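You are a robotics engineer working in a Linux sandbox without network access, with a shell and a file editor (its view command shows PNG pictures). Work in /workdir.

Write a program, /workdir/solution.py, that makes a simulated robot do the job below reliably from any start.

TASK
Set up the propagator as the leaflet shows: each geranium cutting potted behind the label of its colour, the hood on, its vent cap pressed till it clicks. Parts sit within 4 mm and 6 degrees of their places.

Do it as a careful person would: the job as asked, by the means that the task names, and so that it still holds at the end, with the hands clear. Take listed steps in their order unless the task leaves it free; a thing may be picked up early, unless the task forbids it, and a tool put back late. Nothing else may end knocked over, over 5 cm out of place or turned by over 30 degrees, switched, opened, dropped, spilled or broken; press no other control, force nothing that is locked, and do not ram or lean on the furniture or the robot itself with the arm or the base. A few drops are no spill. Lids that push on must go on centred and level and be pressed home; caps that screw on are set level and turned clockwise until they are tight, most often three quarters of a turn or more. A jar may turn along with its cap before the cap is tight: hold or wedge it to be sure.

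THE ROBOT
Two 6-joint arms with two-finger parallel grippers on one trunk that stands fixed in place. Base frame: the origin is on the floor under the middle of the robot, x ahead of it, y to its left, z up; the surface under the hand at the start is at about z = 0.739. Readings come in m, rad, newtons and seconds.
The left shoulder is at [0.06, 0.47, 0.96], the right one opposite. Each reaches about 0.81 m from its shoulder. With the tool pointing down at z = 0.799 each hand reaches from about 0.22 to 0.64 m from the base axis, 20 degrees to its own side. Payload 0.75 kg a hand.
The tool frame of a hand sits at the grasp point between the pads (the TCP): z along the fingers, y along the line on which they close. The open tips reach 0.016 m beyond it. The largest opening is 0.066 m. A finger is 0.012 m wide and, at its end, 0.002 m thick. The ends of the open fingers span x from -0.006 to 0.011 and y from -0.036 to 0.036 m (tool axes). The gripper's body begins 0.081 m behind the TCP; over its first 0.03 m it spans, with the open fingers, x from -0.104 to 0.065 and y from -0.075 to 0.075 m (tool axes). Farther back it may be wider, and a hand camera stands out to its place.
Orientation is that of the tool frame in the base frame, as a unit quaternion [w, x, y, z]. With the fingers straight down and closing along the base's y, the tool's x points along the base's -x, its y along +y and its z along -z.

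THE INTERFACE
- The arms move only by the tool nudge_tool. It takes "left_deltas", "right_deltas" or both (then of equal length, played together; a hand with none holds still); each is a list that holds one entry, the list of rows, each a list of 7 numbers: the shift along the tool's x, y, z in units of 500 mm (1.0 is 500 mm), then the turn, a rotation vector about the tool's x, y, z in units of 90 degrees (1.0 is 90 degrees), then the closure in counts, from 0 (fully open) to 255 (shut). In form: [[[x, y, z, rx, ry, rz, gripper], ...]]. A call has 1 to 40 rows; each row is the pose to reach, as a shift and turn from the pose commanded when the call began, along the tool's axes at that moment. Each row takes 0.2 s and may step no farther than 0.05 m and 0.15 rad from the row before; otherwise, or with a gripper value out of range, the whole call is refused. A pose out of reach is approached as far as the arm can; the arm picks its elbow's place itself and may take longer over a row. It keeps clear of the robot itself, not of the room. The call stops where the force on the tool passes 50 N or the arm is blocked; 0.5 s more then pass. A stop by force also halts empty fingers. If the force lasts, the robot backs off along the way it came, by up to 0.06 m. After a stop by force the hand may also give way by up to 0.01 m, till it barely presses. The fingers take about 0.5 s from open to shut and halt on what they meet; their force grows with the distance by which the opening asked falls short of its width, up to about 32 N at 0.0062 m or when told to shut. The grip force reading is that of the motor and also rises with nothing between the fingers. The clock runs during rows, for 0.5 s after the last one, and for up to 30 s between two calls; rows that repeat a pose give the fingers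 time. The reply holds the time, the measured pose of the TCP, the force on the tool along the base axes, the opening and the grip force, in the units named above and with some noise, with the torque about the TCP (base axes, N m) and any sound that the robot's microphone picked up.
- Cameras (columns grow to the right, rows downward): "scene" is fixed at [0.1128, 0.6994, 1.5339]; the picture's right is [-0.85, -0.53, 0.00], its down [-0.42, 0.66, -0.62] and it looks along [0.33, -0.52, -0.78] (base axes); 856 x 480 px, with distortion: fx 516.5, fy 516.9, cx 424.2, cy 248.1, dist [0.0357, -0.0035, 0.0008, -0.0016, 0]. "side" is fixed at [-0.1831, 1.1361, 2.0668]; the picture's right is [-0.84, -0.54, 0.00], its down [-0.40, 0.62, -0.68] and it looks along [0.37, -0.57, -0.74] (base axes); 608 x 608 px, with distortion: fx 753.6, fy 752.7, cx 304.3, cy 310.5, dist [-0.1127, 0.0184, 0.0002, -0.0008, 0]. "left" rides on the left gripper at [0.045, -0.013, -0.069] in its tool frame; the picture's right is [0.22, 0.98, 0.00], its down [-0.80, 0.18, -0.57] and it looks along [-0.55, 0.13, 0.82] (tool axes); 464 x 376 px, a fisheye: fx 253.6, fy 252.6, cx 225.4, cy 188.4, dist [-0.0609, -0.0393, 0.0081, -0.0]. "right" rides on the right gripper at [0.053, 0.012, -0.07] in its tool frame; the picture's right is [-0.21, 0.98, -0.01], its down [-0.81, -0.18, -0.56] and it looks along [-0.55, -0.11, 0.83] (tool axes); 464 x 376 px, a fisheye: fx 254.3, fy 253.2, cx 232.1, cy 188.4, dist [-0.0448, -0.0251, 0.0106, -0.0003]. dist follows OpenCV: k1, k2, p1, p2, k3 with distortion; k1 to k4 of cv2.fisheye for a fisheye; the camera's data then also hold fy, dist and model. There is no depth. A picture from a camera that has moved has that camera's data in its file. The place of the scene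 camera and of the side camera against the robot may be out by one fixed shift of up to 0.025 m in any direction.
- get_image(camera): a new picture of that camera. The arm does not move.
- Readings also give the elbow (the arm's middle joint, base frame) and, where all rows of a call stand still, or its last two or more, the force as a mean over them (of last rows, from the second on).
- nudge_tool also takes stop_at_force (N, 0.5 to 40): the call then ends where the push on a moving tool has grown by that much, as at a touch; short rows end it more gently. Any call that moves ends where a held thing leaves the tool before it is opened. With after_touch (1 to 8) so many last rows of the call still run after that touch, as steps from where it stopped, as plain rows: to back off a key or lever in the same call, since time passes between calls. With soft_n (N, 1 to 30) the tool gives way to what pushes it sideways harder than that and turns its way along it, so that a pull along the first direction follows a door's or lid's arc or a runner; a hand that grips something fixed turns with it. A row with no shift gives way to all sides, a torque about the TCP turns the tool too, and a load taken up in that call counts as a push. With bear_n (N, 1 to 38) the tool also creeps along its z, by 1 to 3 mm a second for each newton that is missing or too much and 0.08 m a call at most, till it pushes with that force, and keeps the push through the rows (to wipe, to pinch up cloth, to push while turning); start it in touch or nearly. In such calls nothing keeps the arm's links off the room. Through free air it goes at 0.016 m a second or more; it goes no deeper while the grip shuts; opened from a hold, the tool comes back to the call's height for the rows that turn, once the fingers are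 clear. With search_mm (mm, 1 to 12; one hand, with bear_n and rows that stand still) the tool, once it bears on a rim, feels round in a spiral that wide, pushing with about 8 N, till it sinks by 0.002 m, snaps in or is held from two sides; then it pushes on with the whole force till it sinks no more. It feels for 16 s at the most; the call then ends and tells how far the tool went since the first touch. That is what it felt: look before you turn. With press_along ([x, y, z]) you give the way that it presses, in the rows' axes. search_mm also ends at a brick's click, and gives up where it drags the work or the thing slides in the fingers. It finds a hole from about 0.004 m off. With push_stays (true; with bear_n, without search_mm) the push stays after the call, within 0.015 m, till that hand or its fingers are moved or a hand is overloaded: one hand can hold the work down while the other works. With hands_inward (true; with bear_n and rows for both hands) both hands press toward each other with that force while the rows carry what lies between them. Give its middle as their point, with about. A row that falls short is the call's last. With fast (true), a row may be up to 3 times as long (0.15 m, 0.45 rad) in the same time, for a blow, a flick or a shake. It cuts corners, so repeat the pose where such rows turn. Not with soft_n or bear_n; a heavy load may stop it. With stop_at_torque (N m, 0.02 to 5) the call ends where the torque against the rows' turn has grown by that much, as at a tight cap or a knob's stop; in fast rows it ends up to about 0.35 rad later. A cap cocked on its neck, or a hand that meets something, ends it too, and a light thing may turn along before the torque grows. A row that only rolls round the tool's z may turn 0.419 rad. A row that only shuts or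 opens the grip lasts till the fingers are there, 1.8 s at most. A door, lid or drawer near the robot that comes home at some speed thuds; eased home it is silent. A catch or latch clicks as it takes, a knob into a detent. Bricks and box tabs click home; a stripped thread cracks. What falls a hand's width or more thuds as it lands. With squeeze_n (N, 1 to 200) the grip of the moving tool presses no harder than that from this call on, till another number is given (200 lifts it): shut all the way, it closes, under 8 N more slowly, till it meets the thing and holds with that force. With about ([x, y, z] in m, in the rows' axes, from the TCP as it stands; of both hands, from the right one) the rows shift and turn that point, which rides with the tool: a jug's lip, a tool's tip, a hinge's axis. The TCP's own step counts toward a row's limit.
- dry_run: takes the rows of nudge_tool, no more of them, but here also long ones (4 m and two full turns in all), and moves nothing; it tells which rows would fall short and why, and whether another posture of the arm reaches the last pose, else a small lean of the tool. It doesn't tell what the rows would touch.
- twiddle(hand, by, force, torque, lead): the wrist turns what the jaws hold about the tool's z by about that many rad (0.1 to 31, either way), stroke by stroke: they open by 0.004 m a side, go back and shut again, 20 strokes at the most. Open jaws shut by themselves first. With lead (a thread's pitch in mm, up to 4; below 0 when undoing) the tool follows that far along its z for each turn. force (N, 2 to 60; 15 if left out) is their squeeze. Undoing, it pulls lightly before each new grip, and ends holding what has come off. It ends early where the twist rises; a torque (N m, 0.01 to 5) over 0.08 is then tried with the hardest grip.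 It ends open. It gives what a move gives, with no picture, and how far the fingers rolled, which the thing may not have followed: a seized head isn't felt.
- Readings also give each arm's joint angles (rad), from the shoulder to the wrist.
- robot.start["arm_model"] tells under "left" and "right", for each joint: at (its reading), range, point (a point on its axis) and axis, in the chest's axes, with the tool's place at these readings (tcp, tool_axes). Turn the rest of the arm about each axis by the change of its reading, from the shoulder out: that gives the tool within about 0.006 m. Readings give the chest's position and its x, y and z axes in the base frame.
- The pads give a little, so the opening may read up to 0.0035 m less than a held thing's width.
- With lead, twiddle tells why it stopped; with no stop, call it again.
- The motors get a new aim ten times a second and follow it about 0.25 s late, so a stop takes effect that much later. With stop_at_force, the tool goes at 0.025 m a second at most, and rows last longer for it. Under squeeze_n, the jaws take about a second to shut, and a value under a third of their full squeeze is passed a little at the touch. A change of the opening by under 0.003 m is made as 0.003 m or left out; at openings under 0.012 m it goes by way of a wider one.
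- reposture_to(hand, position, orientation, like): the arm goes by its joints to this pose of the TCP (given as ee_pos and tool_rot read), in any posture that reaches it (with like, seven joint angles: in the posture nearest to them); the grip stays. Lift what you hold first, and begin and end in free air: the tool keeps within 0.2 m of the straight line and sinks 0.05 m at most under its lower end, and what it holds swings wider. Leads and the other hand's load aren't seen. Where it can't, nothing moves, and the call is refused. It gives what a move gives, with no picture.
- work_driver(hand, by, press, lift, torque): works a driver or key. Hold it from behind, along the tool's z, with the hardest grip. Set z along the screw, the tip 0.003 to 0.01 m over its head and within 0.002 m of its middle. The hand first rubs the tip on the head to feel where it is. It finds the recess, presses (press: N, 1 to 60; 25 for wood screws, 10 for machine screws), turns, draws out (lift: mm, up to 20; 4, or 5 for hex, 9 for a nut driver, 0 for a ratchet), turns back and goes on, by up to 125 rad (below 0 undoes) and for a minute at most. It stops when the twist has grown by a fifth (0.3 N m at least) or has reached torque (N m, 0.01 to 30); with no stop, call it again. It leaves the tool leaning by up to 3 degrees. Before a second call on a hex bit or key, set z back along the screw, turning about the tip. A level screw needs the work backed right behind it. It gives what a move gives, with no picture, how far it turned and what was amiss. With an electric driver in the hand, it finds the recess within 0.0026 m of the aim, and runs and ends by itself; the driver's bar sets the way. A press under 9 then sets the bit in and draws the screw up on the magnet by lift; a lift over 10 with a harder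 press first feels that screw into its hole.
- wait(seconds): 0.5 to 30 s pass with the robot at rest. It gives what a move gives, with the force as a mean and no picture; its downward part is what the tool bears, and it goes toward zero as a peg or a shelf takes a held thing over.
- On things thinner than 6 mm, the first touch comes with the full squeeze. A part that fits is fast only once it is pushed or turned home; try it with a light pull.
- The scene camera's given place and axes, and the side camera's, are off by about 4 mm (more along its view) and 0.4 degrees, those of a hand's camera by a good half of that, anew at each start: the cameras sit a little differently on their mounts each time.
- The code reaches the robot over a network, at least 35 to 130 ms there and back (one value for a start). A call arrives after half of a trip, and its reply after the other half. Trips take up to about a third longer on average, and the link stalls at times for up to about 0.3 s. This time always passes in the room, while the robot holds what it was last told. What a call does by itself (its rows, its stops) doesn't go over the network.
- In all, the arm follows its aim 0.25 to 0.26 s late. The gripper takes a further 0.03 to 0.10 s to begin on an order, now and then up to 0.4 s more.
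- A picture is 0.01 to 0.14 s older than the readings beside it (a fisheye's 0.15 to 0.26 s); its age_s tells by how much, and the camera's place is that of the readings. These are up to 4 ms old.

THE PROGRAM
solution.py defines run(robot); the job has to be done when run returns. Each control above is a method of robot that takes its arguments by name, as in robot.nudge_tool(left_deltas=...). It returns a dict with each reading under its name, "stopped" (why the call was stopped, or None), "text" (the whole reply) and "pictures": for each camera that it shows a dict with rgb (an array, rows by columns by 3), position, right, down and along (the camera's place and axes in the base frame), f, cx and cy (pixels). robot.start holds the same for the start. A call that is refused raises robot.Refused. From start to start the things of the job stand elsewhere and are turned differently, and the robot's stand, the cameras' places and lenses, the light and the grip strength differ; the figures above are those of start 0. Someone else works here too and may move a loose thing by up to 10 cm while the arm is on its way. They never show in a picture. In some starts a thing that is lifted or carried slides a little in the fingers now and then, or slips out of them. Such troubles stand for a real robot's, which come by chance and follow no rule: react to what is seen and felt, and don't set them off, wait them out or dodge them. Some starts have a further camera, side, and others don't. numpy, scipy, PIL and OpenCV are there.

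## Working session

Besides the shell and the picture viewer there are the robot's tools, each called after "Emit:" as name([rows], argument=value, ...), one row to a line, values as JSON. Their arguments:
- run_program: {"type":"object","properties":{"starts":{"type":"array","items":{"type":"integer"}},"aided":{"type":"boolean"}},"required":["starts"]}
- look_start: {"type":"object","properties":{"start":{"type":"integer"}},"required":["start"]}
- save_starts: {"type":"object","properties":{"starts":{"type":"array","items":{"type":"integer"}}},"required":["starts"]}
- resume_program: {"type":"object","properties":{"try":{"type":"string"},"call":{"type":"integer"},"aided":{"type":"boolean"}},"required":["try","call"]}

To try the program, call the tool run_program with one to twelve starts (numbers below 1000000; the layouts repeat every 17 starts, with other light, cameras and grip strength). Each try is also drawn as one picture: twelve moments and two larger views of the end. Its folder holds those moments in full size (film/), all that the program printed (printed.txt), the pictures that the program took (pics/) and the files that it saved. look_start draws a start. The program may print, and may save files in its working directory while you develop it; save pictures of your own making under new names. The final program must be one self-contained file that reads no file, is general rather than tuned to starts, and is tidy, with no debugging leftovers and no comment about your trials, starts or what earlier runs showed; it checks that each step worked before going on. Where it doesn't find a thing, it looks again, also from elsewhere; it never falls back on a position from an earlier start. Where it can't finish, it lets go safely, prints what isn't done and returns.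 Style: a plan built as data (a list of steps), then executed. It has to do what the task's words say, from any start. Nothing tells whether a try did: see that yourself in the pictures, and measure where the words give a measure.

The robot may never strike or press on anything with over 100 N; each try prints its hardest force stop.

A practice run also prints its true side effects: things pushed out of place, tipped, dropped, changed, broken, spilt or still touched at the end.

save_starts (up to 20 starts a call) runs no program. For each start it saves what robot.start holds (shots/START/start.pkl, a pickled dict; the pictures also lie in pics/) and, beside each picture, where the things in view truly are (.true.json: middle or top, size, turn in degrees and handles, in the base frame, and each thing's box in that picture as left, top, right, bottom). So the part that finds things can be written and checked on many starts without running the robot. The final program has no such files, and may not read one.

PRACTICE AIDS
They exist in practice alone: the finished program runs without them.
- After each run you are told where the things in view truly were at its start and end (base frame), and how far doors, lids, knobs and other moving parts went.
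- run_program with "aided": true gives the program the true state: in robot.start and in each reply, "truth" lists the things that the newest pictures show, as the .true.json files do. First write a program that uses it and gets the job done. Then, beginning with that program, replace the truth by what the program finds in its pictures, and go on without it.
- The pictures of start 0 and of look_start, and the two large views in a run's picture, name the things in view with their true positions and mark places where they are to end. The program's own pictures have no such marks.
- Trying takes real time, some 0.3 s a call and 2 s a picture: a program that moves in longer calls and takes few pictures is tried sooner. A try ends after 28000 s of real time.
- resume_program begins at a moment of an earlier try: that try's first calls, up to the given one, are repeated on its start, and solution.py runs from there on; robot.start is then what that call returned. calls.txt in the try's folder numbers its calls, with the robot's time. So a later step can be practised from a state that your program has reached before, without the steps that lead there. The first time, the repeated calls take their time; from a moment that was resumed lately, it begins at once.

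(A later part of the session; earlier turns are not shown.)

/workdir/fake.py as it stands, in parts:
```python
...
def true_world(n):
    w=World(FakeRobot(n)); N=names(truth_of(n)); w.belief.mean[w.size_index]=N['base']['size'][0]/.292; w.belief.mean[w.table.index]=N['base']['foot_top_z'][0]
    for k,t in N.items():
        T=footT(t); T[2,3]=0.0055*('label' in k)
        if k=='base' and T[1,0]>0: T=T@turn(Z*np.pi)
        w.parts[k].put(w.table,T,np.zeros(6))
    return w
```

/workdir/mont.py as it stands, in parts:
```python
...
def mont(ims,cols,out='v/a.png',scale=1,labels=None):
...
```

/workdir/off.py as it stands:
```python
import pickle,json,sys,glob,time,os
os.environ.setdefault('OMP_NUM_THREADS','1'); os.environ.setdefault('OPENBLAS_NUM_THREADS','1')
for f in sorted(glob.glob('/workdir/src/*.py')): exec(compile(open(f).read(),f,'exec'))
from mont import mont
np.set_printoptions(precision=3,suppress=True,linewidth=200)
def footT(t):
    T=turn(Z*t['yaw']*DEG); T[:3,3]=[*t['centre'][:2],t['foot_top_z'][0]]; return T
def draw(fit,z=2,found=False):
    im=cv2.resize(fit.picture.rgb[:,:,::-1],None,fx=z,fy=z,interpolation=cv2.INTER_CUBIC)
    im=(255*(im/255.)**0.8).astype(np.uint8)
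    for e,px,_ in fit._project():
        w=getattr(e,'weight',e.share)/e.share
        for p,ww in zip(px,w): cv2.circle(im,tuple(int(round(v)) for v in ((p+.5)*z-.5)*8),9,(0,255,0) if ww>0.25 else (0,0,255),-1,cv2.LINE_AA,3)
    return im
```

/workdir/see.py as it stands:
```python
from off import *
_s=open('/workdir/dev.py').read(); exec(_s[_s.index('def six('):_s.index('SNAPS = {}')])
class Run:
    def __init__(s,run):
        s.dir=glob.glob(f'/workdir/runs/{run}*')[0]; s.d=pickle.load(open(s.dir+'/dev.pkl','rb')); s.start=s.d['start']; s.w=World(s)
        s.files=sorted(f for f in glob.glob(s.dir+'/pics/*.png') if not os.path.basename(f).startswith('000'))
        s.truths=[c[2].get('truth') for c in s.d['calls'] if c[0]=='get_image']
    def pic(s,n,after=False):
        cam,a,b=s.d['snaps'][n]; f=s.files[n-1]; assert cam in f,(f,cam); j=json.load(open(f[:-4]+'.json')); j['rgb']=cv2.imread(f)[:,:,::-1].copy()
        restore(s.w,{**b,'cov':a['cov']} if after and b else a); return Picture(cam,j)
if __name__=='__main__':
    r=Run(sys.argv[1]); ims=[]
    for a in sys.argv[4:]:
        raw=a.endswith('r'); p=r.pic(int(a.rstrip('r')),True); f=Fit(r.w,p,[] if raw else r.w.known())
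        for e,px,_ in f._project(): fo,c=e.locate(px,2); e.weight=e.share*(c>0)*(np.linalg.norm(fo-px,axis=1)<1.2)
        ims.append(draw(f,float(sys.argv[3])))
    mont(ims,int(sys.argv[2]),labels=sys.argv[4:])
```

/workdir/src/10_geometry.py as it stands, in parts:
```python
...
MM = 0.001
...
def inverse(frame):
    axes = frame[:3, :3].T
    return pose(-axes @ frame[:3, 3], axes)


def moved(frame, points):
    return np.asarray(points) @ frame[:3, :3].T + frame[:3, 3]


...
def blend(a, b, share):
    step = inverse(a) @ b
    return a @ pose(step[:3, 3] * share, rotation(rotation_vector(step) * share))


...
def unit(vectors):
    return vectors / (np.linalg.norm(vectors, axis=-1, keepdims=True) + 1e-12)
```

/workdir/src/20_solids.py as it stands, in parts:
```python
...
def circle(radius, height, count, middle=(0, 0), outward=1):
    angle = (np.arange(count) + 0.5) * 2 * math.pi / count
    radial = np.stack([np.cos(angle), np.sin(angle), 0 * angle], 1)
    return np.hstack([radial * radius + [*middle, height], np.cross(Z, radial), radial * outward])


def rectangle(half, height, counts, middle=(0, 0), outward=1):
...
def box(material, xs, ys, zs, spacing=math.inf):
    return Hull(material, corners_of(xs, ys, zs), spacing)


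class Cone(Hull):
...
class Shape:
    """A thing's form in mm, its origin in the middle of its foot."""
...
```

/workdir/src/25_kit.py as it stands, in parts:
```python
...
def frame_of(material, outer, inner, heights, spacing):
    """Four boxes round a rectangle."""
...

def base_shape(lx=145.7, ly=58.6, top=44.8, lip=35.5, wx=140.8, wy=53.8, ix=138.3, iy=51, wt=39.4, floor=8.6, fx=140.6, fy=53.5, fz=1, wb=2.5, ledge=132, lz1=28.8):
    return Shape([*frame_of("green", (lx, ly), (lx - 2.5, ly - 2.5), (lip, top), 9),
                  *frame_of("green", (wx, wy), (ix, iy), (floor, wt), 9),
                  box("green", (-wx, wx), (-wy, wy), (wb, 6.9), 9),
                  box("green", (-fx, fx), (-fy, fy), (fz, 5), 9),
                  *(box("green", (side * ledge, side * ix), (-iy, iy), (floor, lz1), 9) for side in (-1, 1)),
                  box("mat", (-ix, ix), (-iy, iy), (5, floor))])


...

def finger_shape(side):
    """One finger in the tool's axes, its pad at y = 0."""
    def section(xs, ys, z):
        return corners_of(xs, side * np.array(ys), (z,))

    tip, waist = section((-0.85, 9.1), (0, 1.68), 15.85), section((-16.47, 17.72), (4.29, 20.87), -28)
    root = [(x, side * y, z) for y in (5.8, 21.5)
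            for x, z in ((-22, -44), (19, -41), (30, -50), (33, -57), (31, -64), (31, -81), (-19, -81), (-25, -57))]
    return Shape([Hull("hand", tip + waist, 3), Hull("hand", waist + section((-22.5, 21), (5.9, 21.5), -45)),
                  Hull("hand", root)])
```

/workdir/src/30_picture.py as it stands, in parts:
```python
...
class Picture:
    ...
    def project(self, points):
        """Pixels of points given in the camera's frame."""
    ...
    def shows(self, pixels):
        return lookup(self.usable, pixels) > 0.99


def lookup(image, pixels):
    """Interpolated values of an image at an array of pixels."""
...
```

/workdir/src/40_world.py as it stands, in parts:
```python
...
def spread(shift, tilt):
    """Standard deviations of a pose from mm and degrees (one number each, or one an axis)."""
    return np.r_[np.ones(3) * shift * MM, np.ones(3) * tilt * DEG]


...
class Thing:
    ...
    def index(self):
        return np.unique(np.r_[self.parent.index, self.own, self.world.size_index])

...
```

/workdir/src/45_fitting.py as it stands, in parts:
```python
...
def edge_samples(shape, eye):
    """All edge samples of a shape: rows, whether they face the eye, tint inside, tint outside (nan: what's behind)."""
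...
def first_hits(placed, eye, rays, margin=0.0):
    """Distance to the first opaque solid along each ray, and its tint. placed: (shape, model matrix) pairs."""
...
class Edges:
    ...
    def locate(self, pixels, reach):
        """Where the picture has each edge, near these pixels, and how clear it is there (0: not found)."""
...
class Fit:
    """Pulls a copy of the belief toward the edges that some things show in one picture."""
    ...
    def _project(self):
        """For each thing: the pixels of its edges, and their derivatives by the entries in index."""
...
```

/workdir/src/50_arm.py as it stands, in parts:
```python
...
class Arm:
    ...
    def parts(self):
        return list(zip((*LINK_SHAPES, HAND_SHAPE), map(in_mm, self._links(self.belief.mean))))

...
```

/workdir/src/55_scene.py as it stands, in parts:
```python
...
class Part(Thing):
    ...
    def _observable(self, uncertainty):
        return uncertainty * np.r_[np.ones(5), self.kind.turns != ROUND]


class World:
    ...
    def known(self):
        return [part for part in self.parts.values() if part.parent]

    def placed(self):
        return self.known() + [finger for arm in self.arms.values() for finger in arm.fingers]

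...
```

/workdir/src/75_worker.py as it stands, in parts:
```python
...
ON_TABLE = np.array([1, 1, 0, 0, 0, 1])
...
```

```bash
cd /workdir; grep -A3 -E '^ *[0-9]+ +[0-9.]+ (base|hood|cap|white|red)' runs/009_start11/log.txt | grep -v move | sed 's/  */ /g' | awk '{$1="";$2="";printf "%s",substr($0,1,16)} /look/{printf ";"}'; python see.py 009_start11 3 1.4 12r 13r 14r 16r 20r 21r
```

```text
  base 0.11  look#7 left n7;  base 0.11  look#8 left n5;  base 0.14  look#9 left n9;  base 0.11  look#10 left n;  base 0.11  look#11 left n;  base 0.11  look#12 left n;  base 0.125  look#13 left n;  base 0.11  look#14 left n;  base 0.11  look#15 left n;  base 0.11  look#16 left n;  base 0.11  look#17 left n;  base 0.11  look#18 left n;  hood 0.14  look#19 left n;  hood 0.16  look#20 left n;  hood 0.14  look#21 left n;  hood 0.16  look#22 left n;  hood 0.14  look#23 left n;  hood 0.125  look#24 left n;  hood 0.14  look#25 left n;  hood 0.125  look#26 left n;  hood 0.11  look#27 left n;  hood 0.125  look#28 left n;  hood 0.11  look#29 left n;  hood 0.11  look#30 left n;  cap 0.2  look#31 left n;  cap 0.2  look#32 left n;  cap 0.24  look#33 left n;  white label 0.  look#34 left n;  red label 0.14  look#35 left n;  white label 0.  look#36 left n;  red label 0.12  look#37 left n;
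```

View /workdir/v/a.png

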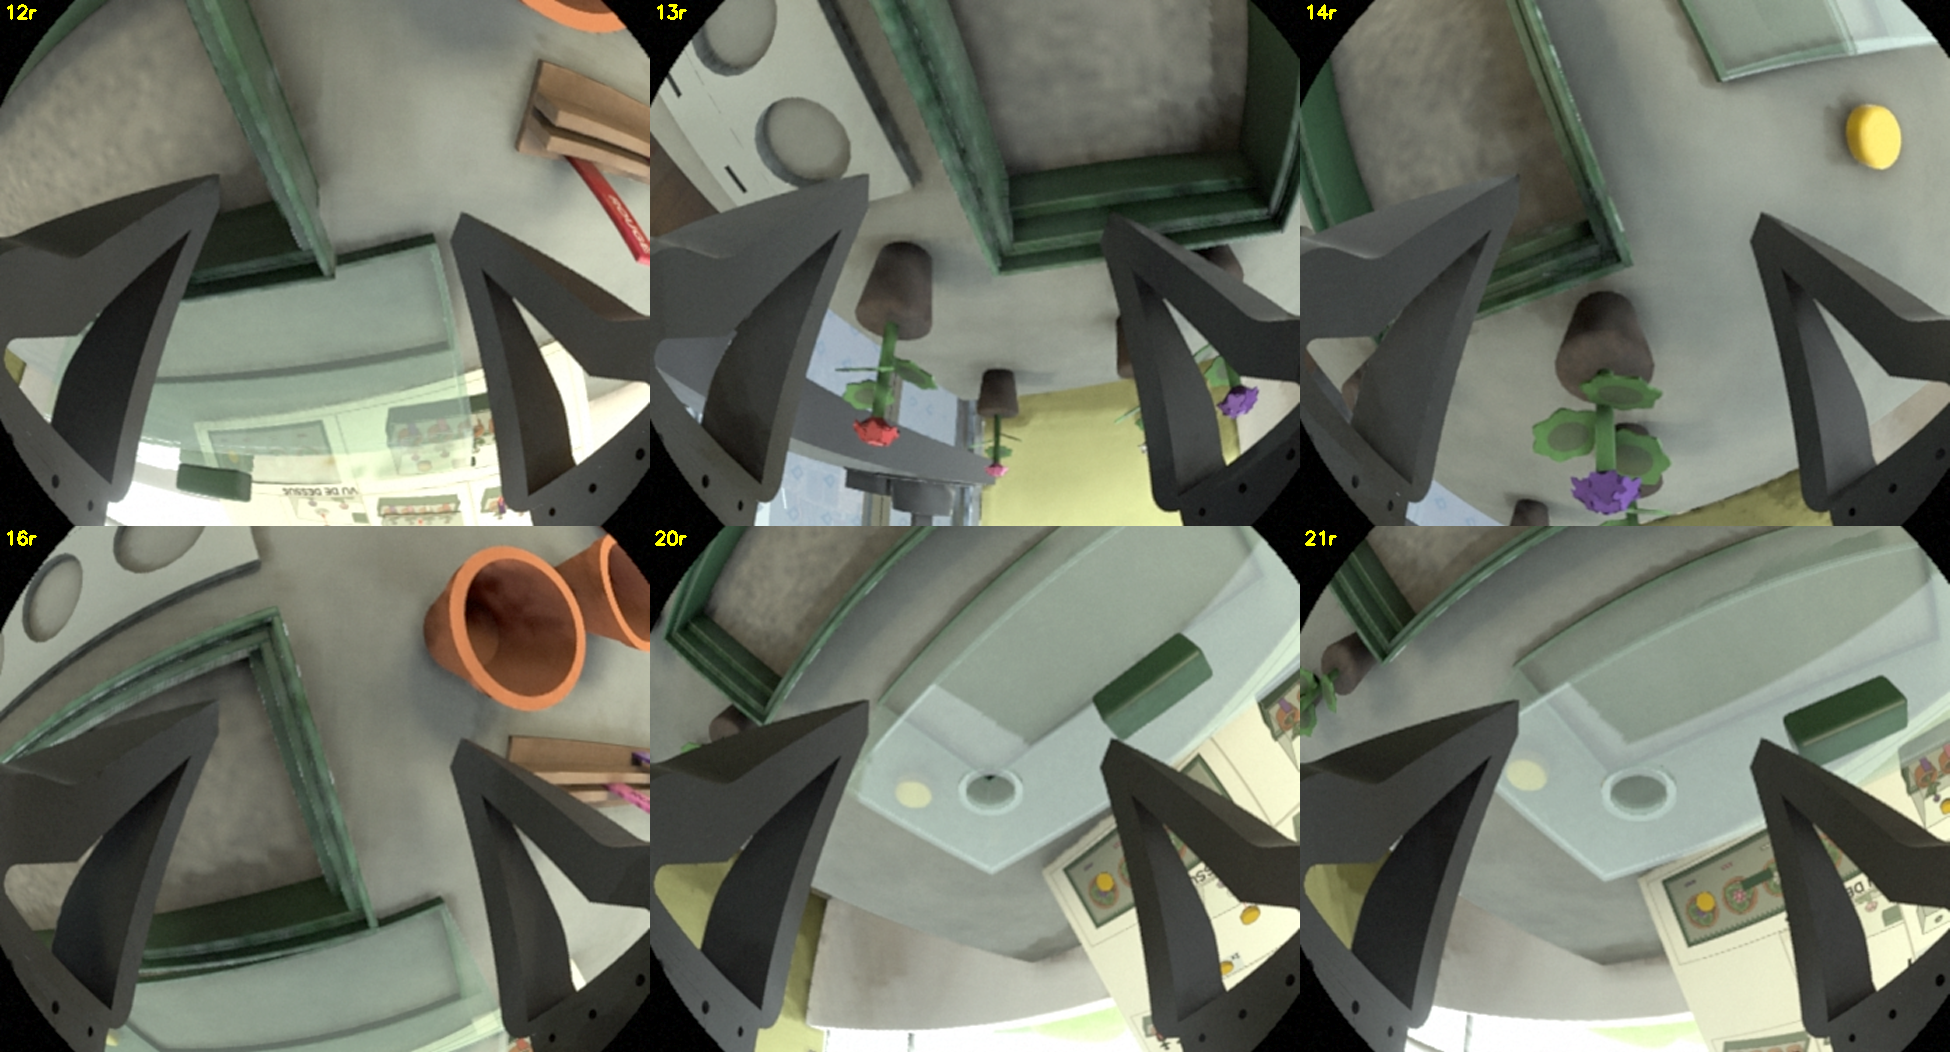

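```bash
cd /workdir && cat > sect.py <<'E'
from see import *
def section(runs,name,axis,ur,zr,half,far=0.2):
    U,Zz=np.meshgrid(np.arange(*ur,0.125),np.arange(zr[1],zr[0],-0.125)); acc=np.zeros(U.shape+(3,))
    for r in runs:
      for n,(cam,_,_) in r.d['snaps'].items():
        if cam=='scene' or n<6 or (n>14 and '008' in r.dir): continue
        p=r.pic(n,True); w=r.w; M=w.parts[name].model; C=w.cameras[cam].pose; V=inverse(C)@M; eye=moved(np.linalg.inv(M),C[:3,3])
        oth=[(t.shape,t.model) for t in w.placed() if t is not w.parts[name]]
        for side in(-1,1):
            G=[]
            for a in np.arange(-half,half,6.):
                f=lambda u,z:np.stack([a+0*u,side*u,z] if axis else [side*u,a+0*u,z],-1)
                c=f(np.full(3,np.mean(ur)),np.array([zr[0],np.mean(zr),zr[1]])); d=np.linalg.norm(c-eye,axis=1)*MM
                if d[1]>far or not p.shows(p.project(moved(V,c))).all() or (first_hits(oth,C[:3,3],unit(moved(M,c)-C[:3,3]),4)[0]<d).any(): continue
                G.append((lookup(p.colour,p.project(moved(V,f(U,Zz)))),d[1]))
            if len(G)>2:
                im=cv2.GaussianBlur(sum(g/d**4 for g,d in G)/sum(1/d**4 for g,d in G),(0,0),1); gx,gy=cv2.Sobel(im,-1,1,0),cv2.Sobel(im,-1,0,1)
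                m=np.sqrt((gx**2+gy**2).sum(2)); ridge=np.maximum(0,m-cv2.GaussianBlur(m,(0,0),3)); ridge=np.tanh(ridge/0.08)**2*ridge/(cv2.dilate(ridge,np.ones((9,9)))+1e-6)
                ang=np.arctan2(side*eye[axis]-np.mean(ur),eye[2]-30); acc+=(ridge**2)[...,None]*(0.6+0.4*np.cos(3*ang+np.array([0,2.1,4.2])))
    im=cv2.resize((255*np.clip(acc/np.percentile(acc,99.9),0,1)).astype(np.uint8),None,fx=2,fy=2)
    for u in range(int(ur[0])+1,int(ur[1])):
        for z in range(int(zr[0])+1,int(zr[1])):
            if u%5==0 and z%5==0: q=(int((u-ur[0])*16),int((zr[1]-z)*16)); cv2.circle(im,q,2,(0,255,255),-1); (u%10==0 and z%10==0) and cv2.putText(im,f'{u},{z}',q,0,.45,(0,255,255))
    return im
R=[Run(x) for x in('009_start11','009_start6','008')]
mont([section(R,'base',1,(42,66),(-3,50),120),section(R,'base',0,(127,151),(-3,50),40),section(R,'hood',1,(42,66),(-3,20),120),section(R,'hood',1,(42,66),(80,100),120)],4)
E
python sect.py; for s in 11 6; do grep 'look#' runs/009_start$s/log.txt | grep -o "'[a-z ]*':" | sort | uniq -c | tr '\n' ' '; done
```

```text
     12 'base':      11 'cap':       8 'hood':       3 'pink label':       1 'pink pot':       3 'purple cutting':       1 'red label':       1 'white label':      11 'base':       2 'cap':       7 'grid':       9 'hood':       9 'pink label':       2 'purple label':       1 'red label':       2 'white cutting':       1 'white label': 
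```

View /workdir/v/a.png

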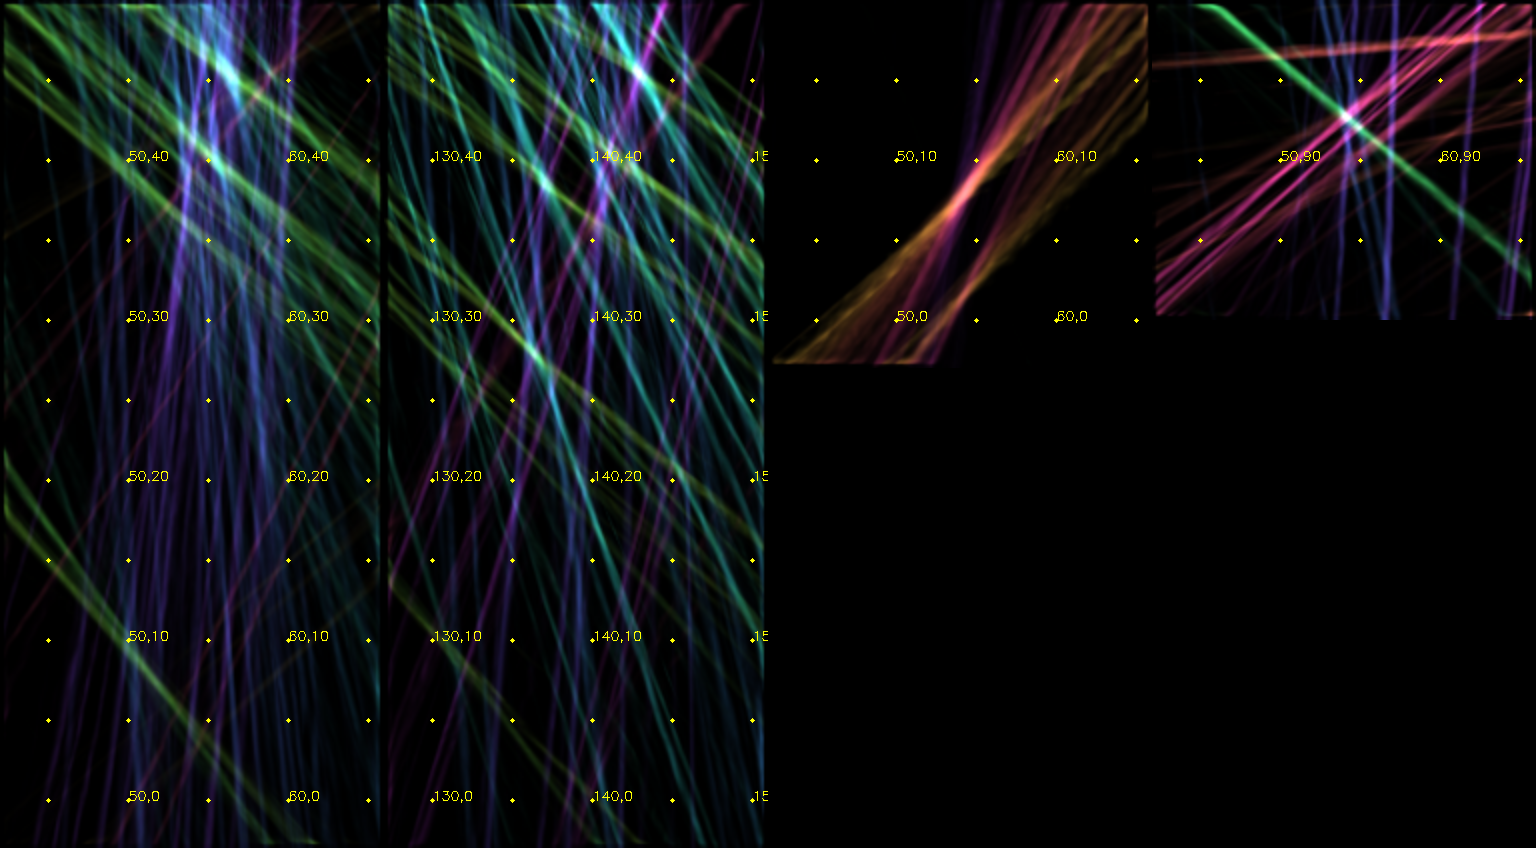

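```bash
cd /workdir && cat ba.py; python see.py 009_start6 4 1.05 $(grep -A3 -E '^ *[0-9]+ +[0-9.]+ (cap|white|red)' runs/009_start6/log.txt | grep -o 'look#[0-9]*' | cut -c6- | head -8)
```

```text
from cal1 import *
import inspect
runs=sys.argv[1:]
makers=[base_shape,grid_shape,pot_shape,cap_shape,label_shape,cutting_shape,hood_shape]
SP={f.__name__:{k:float(p.default) for k,p in inspect.signature(f).parameters.items() if p.default is not inspect._empty} for f in makers}
SP0={k:dict(v) for k,v in SP.items()}
if os.path.exists('sp.pkl'):
    for k,v in pickle.load(open('sp.pkl','rb')).items(): SP[k].update({a:b for a,b in v.items() if a in SP[k]})
keys=[(f,k) for f in SP for k in SP[f]]
D=[]
for run in runs:
    L=pickle.load(open(f'runs/{run}/log.pkl','rb')); w=world_of(L[0][2]['truth']); rec=[r for r in pickle.load(open(f'cal_{run}.pkl','rb')) if r['sup']>0.5]
    for r in rec: r['data']=L[r['i']][2]['pictures'][r['cam']]
    w.sd=np.sqrt(np.diag(w.belief.cov)).copy(); w.sd[0]=0.0007; w.sd[1]=0.00015; w.m0=w.belief.mean.copy(); w.belief.cov[:]=0
    if 'mean' in rec[0]: w.belief.mean=rec[0]['mean']
    D.append((run,w,rec)); del L
for it,reach in enumerate([5,4,4,3,3,2.5,2.5,2] if not os.path.exists('sp.pkl') else [3,2.5,2,2]):
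    nS=len(keys); off=[]; n=nS
    for run,w,rec in D: off.append(n); n+=len(w.m0)+6*len(rec)+4
    H=np.zeros((n,n)); g=np.zeros(n); stat={}
    for j,(f,k) in enumerate(keys): H[j,j]+=1/4.**2; g[j]+=(SP0[f][k]-SP[f][k])/8.**2
    cache={}
    def get(f,a):
        if (f,a) not in cache:
            p=SP[f.__name__]; cache[f,a]=(f(*a,**p),[(keys.index((f.__name__,k)),f(*a,**{**p,k:p[k]+.01})) for k in p])
        return cache[f,a]
    for o,(run,w,rec) in zip(off,D):
        m=len(w.m0); pr=1/np.maximum(w.sd,1e-7)**2; H[o+np.arange(m),o+np.arange(m)]+=pr; g[o:o+m]+=pr*(w.m0-w.belief.mean)
        for t in w.things: t.shape=get(*t.maker)[0]
        for ri,r in enumerate(rec):
            pic=Picture(r['cam'],r['data']); w.cam(r['cam'],r['C'],spread(0,0)); w.scr=[(FING,x) for x in r['scr']]
            f=Fit(w,pic,w.things); ci=o+m+6*ri+np.arange(6); H[ci,ci]+=1/spread(20,5)**2; r['H']=np.zeros((6,6))
            di=o+m+6*len(rec)+['left','right','scene','side'].index(r['cam']); H[di,di]+=1
            for t,(e,px,J) in zip(f.edges,f._project()):
                found,cl=e.locate(px,reach); miss=((found-px)*e.normals).sum(1); A=np.einsum('ni,nik->nk',e.normals,J)
                cols=o+f.index; cpos=np.searchsorted(f.index,w.ci); cols[cpos]=ci
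                M=inverse(r['C'])@t.model; eye=np.linalg.inv(M)[:3,3]; ex=[];ec=[]
                for j,sh in get(*t.maker)[1]:
                    ex.append(((pic.project(moved(M,edge_samples(sh,eye)[0][e.numbers,:3]))-px)*e.normals).sum(1)/.01); ec.append(j)
                ex.append(e.blend.sum(1)*e.strength/1.7); ec.append(di)
                wt=cl*e.share/(1+(miss/(reach/2.5))**2)**2/0.5**2*(0.2 if 'cutting' in t.name else 1)
                r['H']+=A[:,cpos].T*wt@A[:,cpos]
                A=np.c_[A,np.array(ex).T]; cols=np.r_[cols,ec]
                H[np.ix_(cols,cols)]+=A.T*wt@A; g[cols]+=A.T@(wt*miss)
                stat.setdefault(t.maker[0].__name__,[]).append(np.where(cl>0,np.abs(miss),9))
    H[np.arange(n),np.arange(n)]+=1e-3
    s=1/np.sqrt(np.diag(H)); Ci=np.linalg.inv(H*s*s[:,None])*s*s[:,None]; dx=Ci@g
    for j,(f,k) in enumerate(keys): SP[f][k]+=dx[j]
    for o,(run,w,rec) in zip(off,D):
        m=len(w.m0); w.belief.mean+=dx[o:o+m]
        for ri,r in enumerate(rec): r['C']=r['C']@twist(dx[o+m+6*ri:o+m+6*ri+6])
        w.dil=dx[o+m+6*len(rec):o+m+6*len(rec)+4]
    print(it,{k[:-6]:(round(float(np.median(np.concatenate(v))),2),round(float((np.concatenate(v)<1).mean()),2)) for k,v in stat.items()},flush=True)
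for f in SP: print(f,', '.join('%s=%.1f'%(k,v)+('?' if Ci[keys.index((f,k)),keys.index((f,k))]>.25 else '') for k,v in SP[f].items()))
pickle.dump(SP,open('sp.pkl','wb'))
for run,w,rec in D:
    print(run,w.belief.mean[:2]*1000,w.m0[:2]*1000,w.dil)
    for r in rec: del r['data']
    rec[0]['mean']=w.belief.mean
    pickle.dump(rec,open(f'cal_{run}.pkl','wb'))
```

View /workdir/v/a.png

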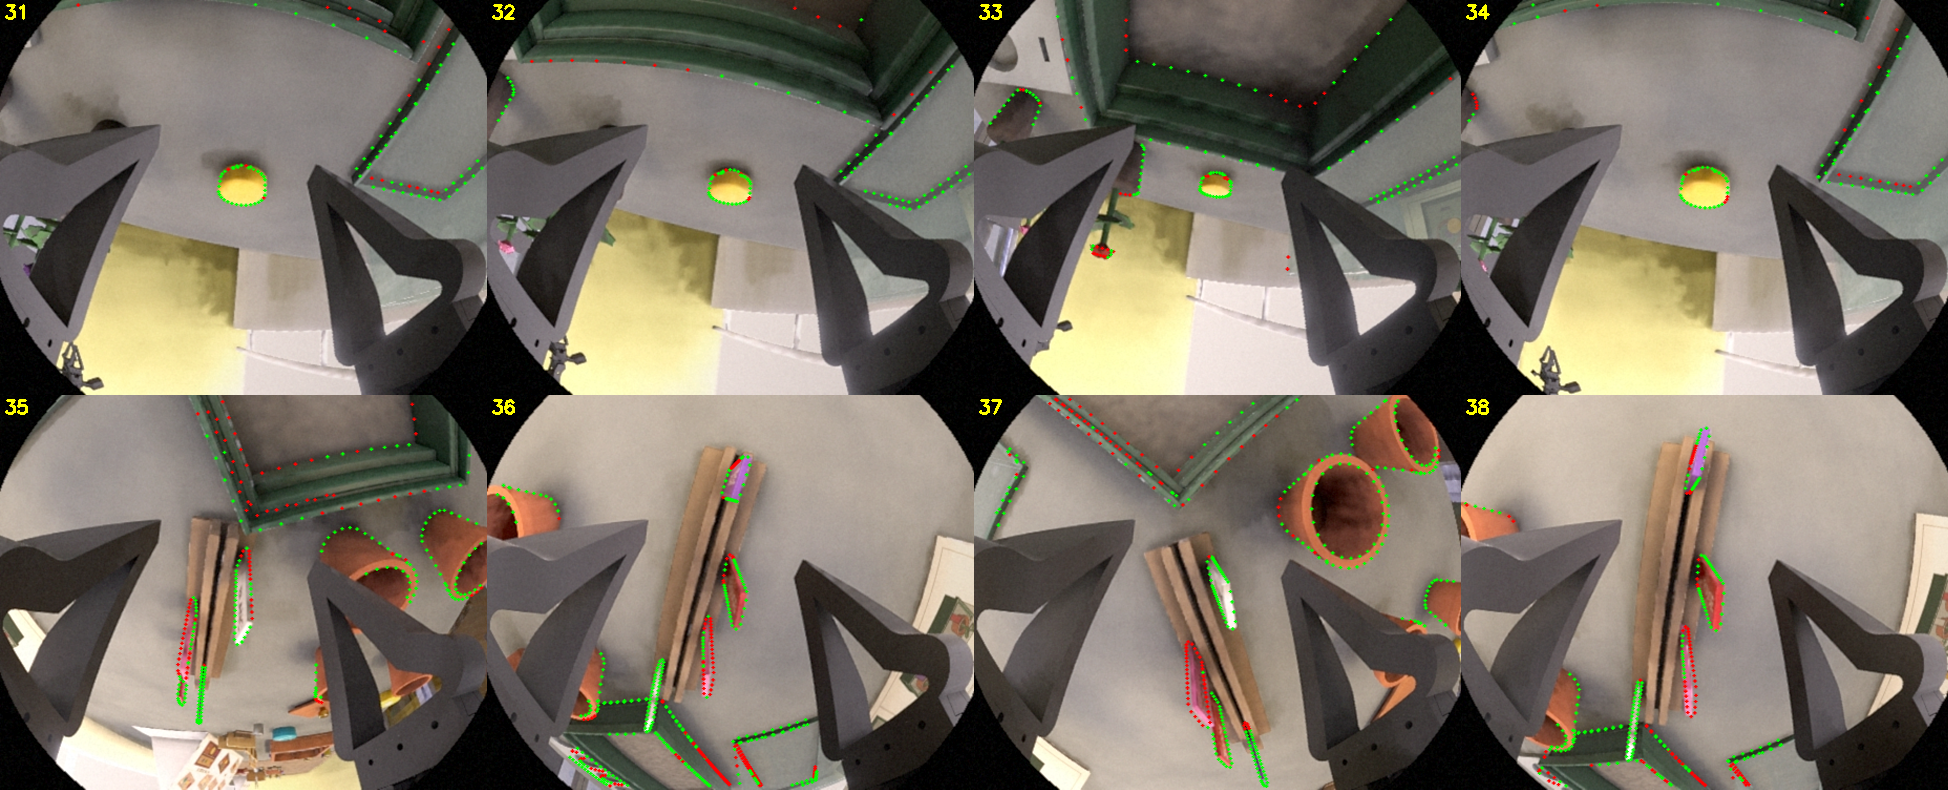

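```bash
cd /workdir && python - <<'E'
s=open('src/25_kit.py').read()
a,b=s.index('def base_shape'),s.index('def finger_shape')
s=s[:a]+'''def base_shape(lx=151, ly=61, top=47, lip=37, lt=3, wx=145, wy=55, ix=142, iy=52, wt=40, floor=9, fz=0, ledge=136, lz1=28):
    return Shape([*frame_of("green", (lx, ly), (lx - lt, ly - lt), (lip, top), 9),
                  *frame_of("green", (149, 59), (143, 53), (38, 39.5), math.inf),
                  *frame_of("green", (wx, wy), (ix, iy), (floor, wt), 9),
                  box("green", (-wx, wx), (-wy, wy), (fz, 8), 9),
                  *(box("green", (side * ledge, side * ix), (-iy, iy), (floor, lz1), 9) for side in (-1, 1)),
                  box("mat", (-144, 144), (-54, 54), (5, floor))])


def grid_shape(hx=141, hy=51, top=8, pitch=68, hole_y=12, r=24.1, slot_y=-37, sx=9.5, sy=2):
    marks = [(rectangle((hx, hy), top, (30, 14)), "grid", "shade")]
    for x in pitch * (np.arange(4) - 1.5):
        marks.append((circle(r, top, 20, (x, hole_y), -1), "grid", "shade"))
        marks.append((rectangle((sx, sy), top, (5, 1), (x, slot_y), -1), "grid", "slot"))
    return Shape([box("grid", (-hx, hx), (-hy, hy), (0, top))], marks)


def pot_shape(r=28.5, top=52, rim=47.5, r1=27.8, r0=18.7, ri=23.5, zi=52):
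    return Shape([Cone("clay", (r0, r1), (0, rim), (20, 5)), Cone("clay", (r, r), (rim, top), (32, 1))],
                 [(circle(ri, zi, 24, outward=-1), "clay", "hollow")])


def cap_shape(r=15.5, top=17.4, under=7.3, r0=8.4):
    return Shape([Cone("yellow", (r0, r0), (0, under), (16, 1)), Cone("yellow", (r, r), (under, top), (28, 2))])


def label_shape(colour, hx=8.9, hy=1.45, top=62):
    return Shape([box(colour, (-hx, hx), (-hy, hy), (0, top), 4.2)])


def cutting_shape(colour, r0=14.4, r1=19.8, plug=40.6):
    return Shape([Cone("soil", (r0, r1), (0, plug), (24, 6)), Cone("leaf", (4, 4), (plug, 92)),
                  Cone("leaf", (21, 26), (57, 79)), Cone(colour, (11, 9), (92, 101))])


def hood_shape(hx=146.4, hy=56.4, band=9, z0=0.3, ix=145, iy=55, tx=146, ty=56, roof=96, gx=24, gy=6.4, top=114.6, gz=96, vx=90, vy=0, vr=10.5, vz=96):
    return Shape([*frame_of("band", (hx, hy), (ix, iy), (z0, band), 11),
                  box("clear", (-tx, tx), (-ty, ty), (band, roof), 13),
                  box("green", (-gx, gx), (-gy, gy), (gz, top), 4)],
                 [(circle(vr, vz, 20, (vx, vy), -1), "clear", "shade")])


'''+s[b:]
open('src/25_kit.py','w').write(s)
E
cat > ba2.py <<'E'
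from see import *
import inspect
makers={'base':base_shape,'grid':grid_shape,'pot':pot_shape,'cap':cap_shape,'label':label_shape,'cutting':cutting_shape,'hood':hood_shape}
SP={k:{a:float(p.default) for a,p in inspect.signature(f).parameters.items() if p.default is not inspect._empty} for k,f in makers.items()}
SP0={k:dict(v) for k,v in SP.items()}; keys=[(f,k) for f in SP for k in SP[f]]
D=[]
for run,last in(('009_start11',99),('009_start6',99),('008',13)):
    r=Run(run); w=r.w; m0=w.belief.mean.copy(); sd=np.sqrt(np.diag(w.belief.cov)); ns=[n for n in r.d['snaps'] if n<=last]
    r.pic(ns[-1],True); m=w.belief.mean.copy(); m[0]*=.967; m0[0]=.967
    for p in w.parts.values(): sd[p.own]=p._observable(spread(4,3)*ON_TABLE)
    J={}
    for n in ns: r.pic(n,True); J[n]=w.belief.mean[np.r_[w.arms['left'].jitter,w.arms['right'].jitter]]
    D.append(dict(r=r,m=m,m0=m0,sd=sd,J=J))
for it,reach in enumerate([5,4,3,3,2.5,2.5]):
    n=len(keys)
    for d in D: d['o']=n; n+=len(d['m'])+12*len(d['J'])+3
    H=np.zeros((n,n)); g=np.zeros(n); stat={}; cache={}
    for j,(f,k) in enumerate(keys): p=1e4 if k=='pitch' else 1; H[j,j]+=p; g[j]+=(SP0[f][k]-SP[f][k])*p
    def get(name):
        if name not in cache:
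            *a,k=name.split(); a=a if k!='pot' else []; f=makers[k]; p=SP[k]; cache[name]=(f(*a,**p),[(keys.index((k,x)),f(*a,**{**p,x:p[x]+.01})) for x in p])
        return cache[name]
    for d in D:
        r=d['r']; w=r.w; o=d['o']; m=len(d['m']); ji=np.r_[w.arms['left'].jitter,w.arms['right'].jitter]
        pr=1/np.maximum(d['sd'],1e-7)**2; H[o+np.arange(m),o+np.arange(m)]+=pr; g[o:o+m]+=pr*(d['m0']-d['m'])
        for t in w.parts.values(): t.shape=get(t.name)[0]
        for ri,k in enumerate(d['J']):
            pic=r.pic(k); w.belief.mean=d['m'].copy(); w.belief.mean[ji]=d['J'][k]; col=o+np.arange(m); col[ji]=ci=o+m+12*ri+np.arange(12); H[ci,ci]+=1/.0007**2; g[ci]-=d['J'][k]/.0007**2
            f=Fit(w,pic,w.known()+(w.arms[pic.name].fingers if pic.name in w.arms else []))
            di=o+m+12*len(d['J'])+['left','right','scene'].index(pic.name); H[di,di]+=1
            for t,(e,px,Jc) in zip(f.edges,f._project()):
                found,cl=e.locate(px,reach); miss=((found-px)*e.normals).sum(1); A=np.einsum('ni,nik->nk',e.normals,Jc)
                if (cl>0).mean()<.5: continue
                M=inverse(f.camera.pose)@t.model; eye=np.linalg.inv(M)[:3,3]; ex=[];ec=[]
                for j,sh in get(t.name)[1] if 'finger' not in t.name else ():
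                    P=edge_samples(sh,eye)[0]
                    if len(P)==len(edge_samples(t.shape,eye)[0]) and abs(P[e.numbers,:3]-e.points).max()<.1: ex.append(((pic.project(moved(M,P[e.numbers,:3]))-px)*e.normals).sum(1)/.01); ec.append(j)
                ex.append(e.blend.sum(1)*e.strength/1.7); ec.append(di)
                wt=cl*e.share/(1+(miss/(reach/2.5))**2)**2/0.7**2*(0.1 if 'finger' in t.name or 'cutting' in t.name else 1)
                A=np.c_[A,np.array(ex).T]; cols=np.r_[col[f.index],ec]; H[np.ix_(cols,cols)]+=A.T*wt@A; g[cols]+=A.T@(wt*miss)
                stat.setdefault(t.name.split()[-1],[]).append(np.where(cl>0,np.abs(miss),9))
    H[np.arange(n),np.arange(n)]+=1e-3
    s=1/np.sqrt(np.diag(H)); Ci=np.linalg.inv(H*s*s[:,None])*s*s[:,None]; dx=Ci@g
    for j,(f,k) in enumerate(keys): SP[f][k]+=dx[j]
    for d in D:
        o=d['o']; m=len(d['m']); d['m']+=dx[o:o+m]
        for ri,k in enumerate(d['J']): d['J'][k]+=dx[o+m+12*ri:o+m+12*ri+12]
        d['dil']=dx[o+m+12*len(d['J']):][:3]
    print(it,{k:(round(float(np.median(np.concatenate(v))),2),round(float((np.concatenate(v)<1).mean()),2)) for k,v in stat.items()},flush=True)
for f in SP: print(f,', '.join('%s=%.1f'%(k,v)+('?' if Ci[keys.index((f,k)),keys.index((f,k))]>.1 else '') for k,v in SP[f].items()))
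for d in D:
    b=[t for t in d['r'].start['truth'] if 'base' in t['name']][0]; print(d['m'][:2],b['size'][0]/.302,b['foot_top_z'][0],d['dil'],np.std(list(d['J'].values()),0)[:6]*1000)
pickle.dump((SP,[(d['m'],d['J']) for d in D]),open('sp2.pkl','wb'))
E
time python ba2.py
```

```text
0 {'base': (0.9, 0.53), 'grid': (0.23, 0.95), 'hood': (0.84, 0.55), 'pot': (0.33, 0.89), 'label': (0.54, 0.68), 'cutting': (0.35, 0.86), 'cap': (0.53, 0.71), 'finger': (0.81, 0.71)}
1 {'base': (0.52, 0.66), 'grid': (0.11, 0.99), 'hood': (0.39, 0.68), 'pot': (0.21, 0.94), 'label': (0.36, 0.74), 'cutting': (0.32, 0.93), 'cap': (0.4, 0.8), 'finger': (0.18, 0.91)}
2 {'base': (0.47, 0.68), 'grid': (0.11, 0.99), 'hood': (0.38, 0.69), 'pot': (0.21, 0.94), 'label': (0.34, 0.76), 'cutting': (0.31, 0.93), 'cap': (0.38, 0.81), 'finger': (0.14, 0.91)}
3 {'base': (0.46, 0.68), 'grid': (0.11, 0.99), 'hood': (0.44, 0.69), 'pot': (0.21, 0.94), 'label': (0.33, 0.77), 'cutting': (0.3, 0.93), 'cap': (0.37, 0.8), 'finger': (0.14, 0.91)}
4 {'base': (0.44, 0.68), 'grid': (0.11, 0.99), 'hood': (0.39, 0.69), 'pot': (0.21, 0.93), 'label': (0.32, 0.77), 'cutting': (0.29, 0.94), 'cap': (0.36, 0.83), 'finger': (0.14, 0.91)}
5 {'base': (0.46, 0.68), 'grid': (0.11, 0.99), 'hood': (0.45, 0.69), 'pot': (0.21, 0.93), 'label': (0.32, 0.77), 'cutting': (0.29, 0.94), 'cap': (0.36, 0.83), 'finger': (0.14, 0.91)}
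base lx=150.5, ly=59.9, top=46.0, lip=35.8?, lt=0.9, wx=145.3, wy=55.6, ix=141.2, iy=52.0, wt=38.8, floor=8.8, fz=1.9, ledge=136.2, lz1=28.4?
grid hx=141.1, hy=51.1, top=8.1, pitch=68.0, hole_y=12.1, r=24.2, slot_y=-36.9, sx=9.5, sy=2.0
pot r=28.5, top=52.5, rim=49.3, r1=28.3, r0=19.0, ri=23.7, zi=52.6
cap r=15.1, top=17.1, under=6.2, r0=9.5
label hx=8.8, hy=1.4, top=61.8
cutting r0=14.9, r1=19.9, plug=41.1?
hood hx=145.7, hy=55.5, band=7.7, z0=-0.6, ix=145.7, iy=55.8, tx=146.0, ty=55.9, roof=96.0, gx=24.1, gy=7.0, top=114.9, gz=96.9, vx=91.1, vy=0.9, vr=10.7, vz=96.1
[0.934 0.743] 0.933774834437086 0.745 [0.008 0.    0.02 ] [0.616 0.66  0.628 0.496 0.564 0.357]
[0.987 0.735] 0.9867549668874172 0.736 [0.02  0.    0.104] [0.656 0.531 0.477 0.506 0.438 0.366]
[0.95 0.74] 0.9503311258278145 0.739 [-0.01  -0.068 -0.12 ] [0.182 0.377 0.436 0.473 0.475 0.344]
real	1m7.936s
user	1m6.622s
sys	0m0.614s
```

```bash
cd /workdir && cat > t5.py <<'E'
from see import *
SP,S=pickle.load(open('sp2.pkl','rb')); name=sys.argv[1]; G={}
for run,(m,J) in zip(('009_start11','009_start6'),S):
    r=Run(run); w=r.w; ji=np.r_[w.arms['left'].jitter,w.arms['right'].jitter]
    for k in J:
        p=r.pic(k); w.belief.mean=m.copy(); w.belief.mean[ji]=J[k]; f=Fit(w,p,[w.parts[name]])
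        for e,px,_ in f._project():
            if p.name=='scene': continue
            prof=lookup(p.rgb.astype(np.float32),px[:,None]+np.arange(-8,8.01,.25)[:,None]*e.normals[:,None])
            for P,pr,d in zip(e.points,prof,e.distance):
                a=abs(P); end=abs(a[0]*5-round(a[0]*5))<1e-6 and a[0]>130
                if d<0.2: G.setdefault((round(a[2]),round(a[0]-90 if end else a[1])),[]).append(pr)
ims=[]
for k in sorted(G):
    if len(G[k])>40: im=cv2.resize(np.array(G[k]).transpose(1,0,2)[:,:,::-1],(1500,65),interpolation=cv2.INTER_NEAREST); im=(255*(im/255)**.7).astype(np.uint8); im[32,::6]=(0,0,255); ims.append((im,f'z,u={k} n={len(G[k])}'))
mont([i for i,_ in ims],1,labels=[l for _,l in ims],out=f'v/{name}.png')
E
python t5.py base; python t5.py hood; python -c "
import cv2,numpy as np; cv2.imwrite('v/a.png',np.vstack([cv2.imread('v/base.png'),np.zeros((10,1500,3),np.uint8),cv2.imread('v/hood.png')]))"
```

```text
(no output)
```

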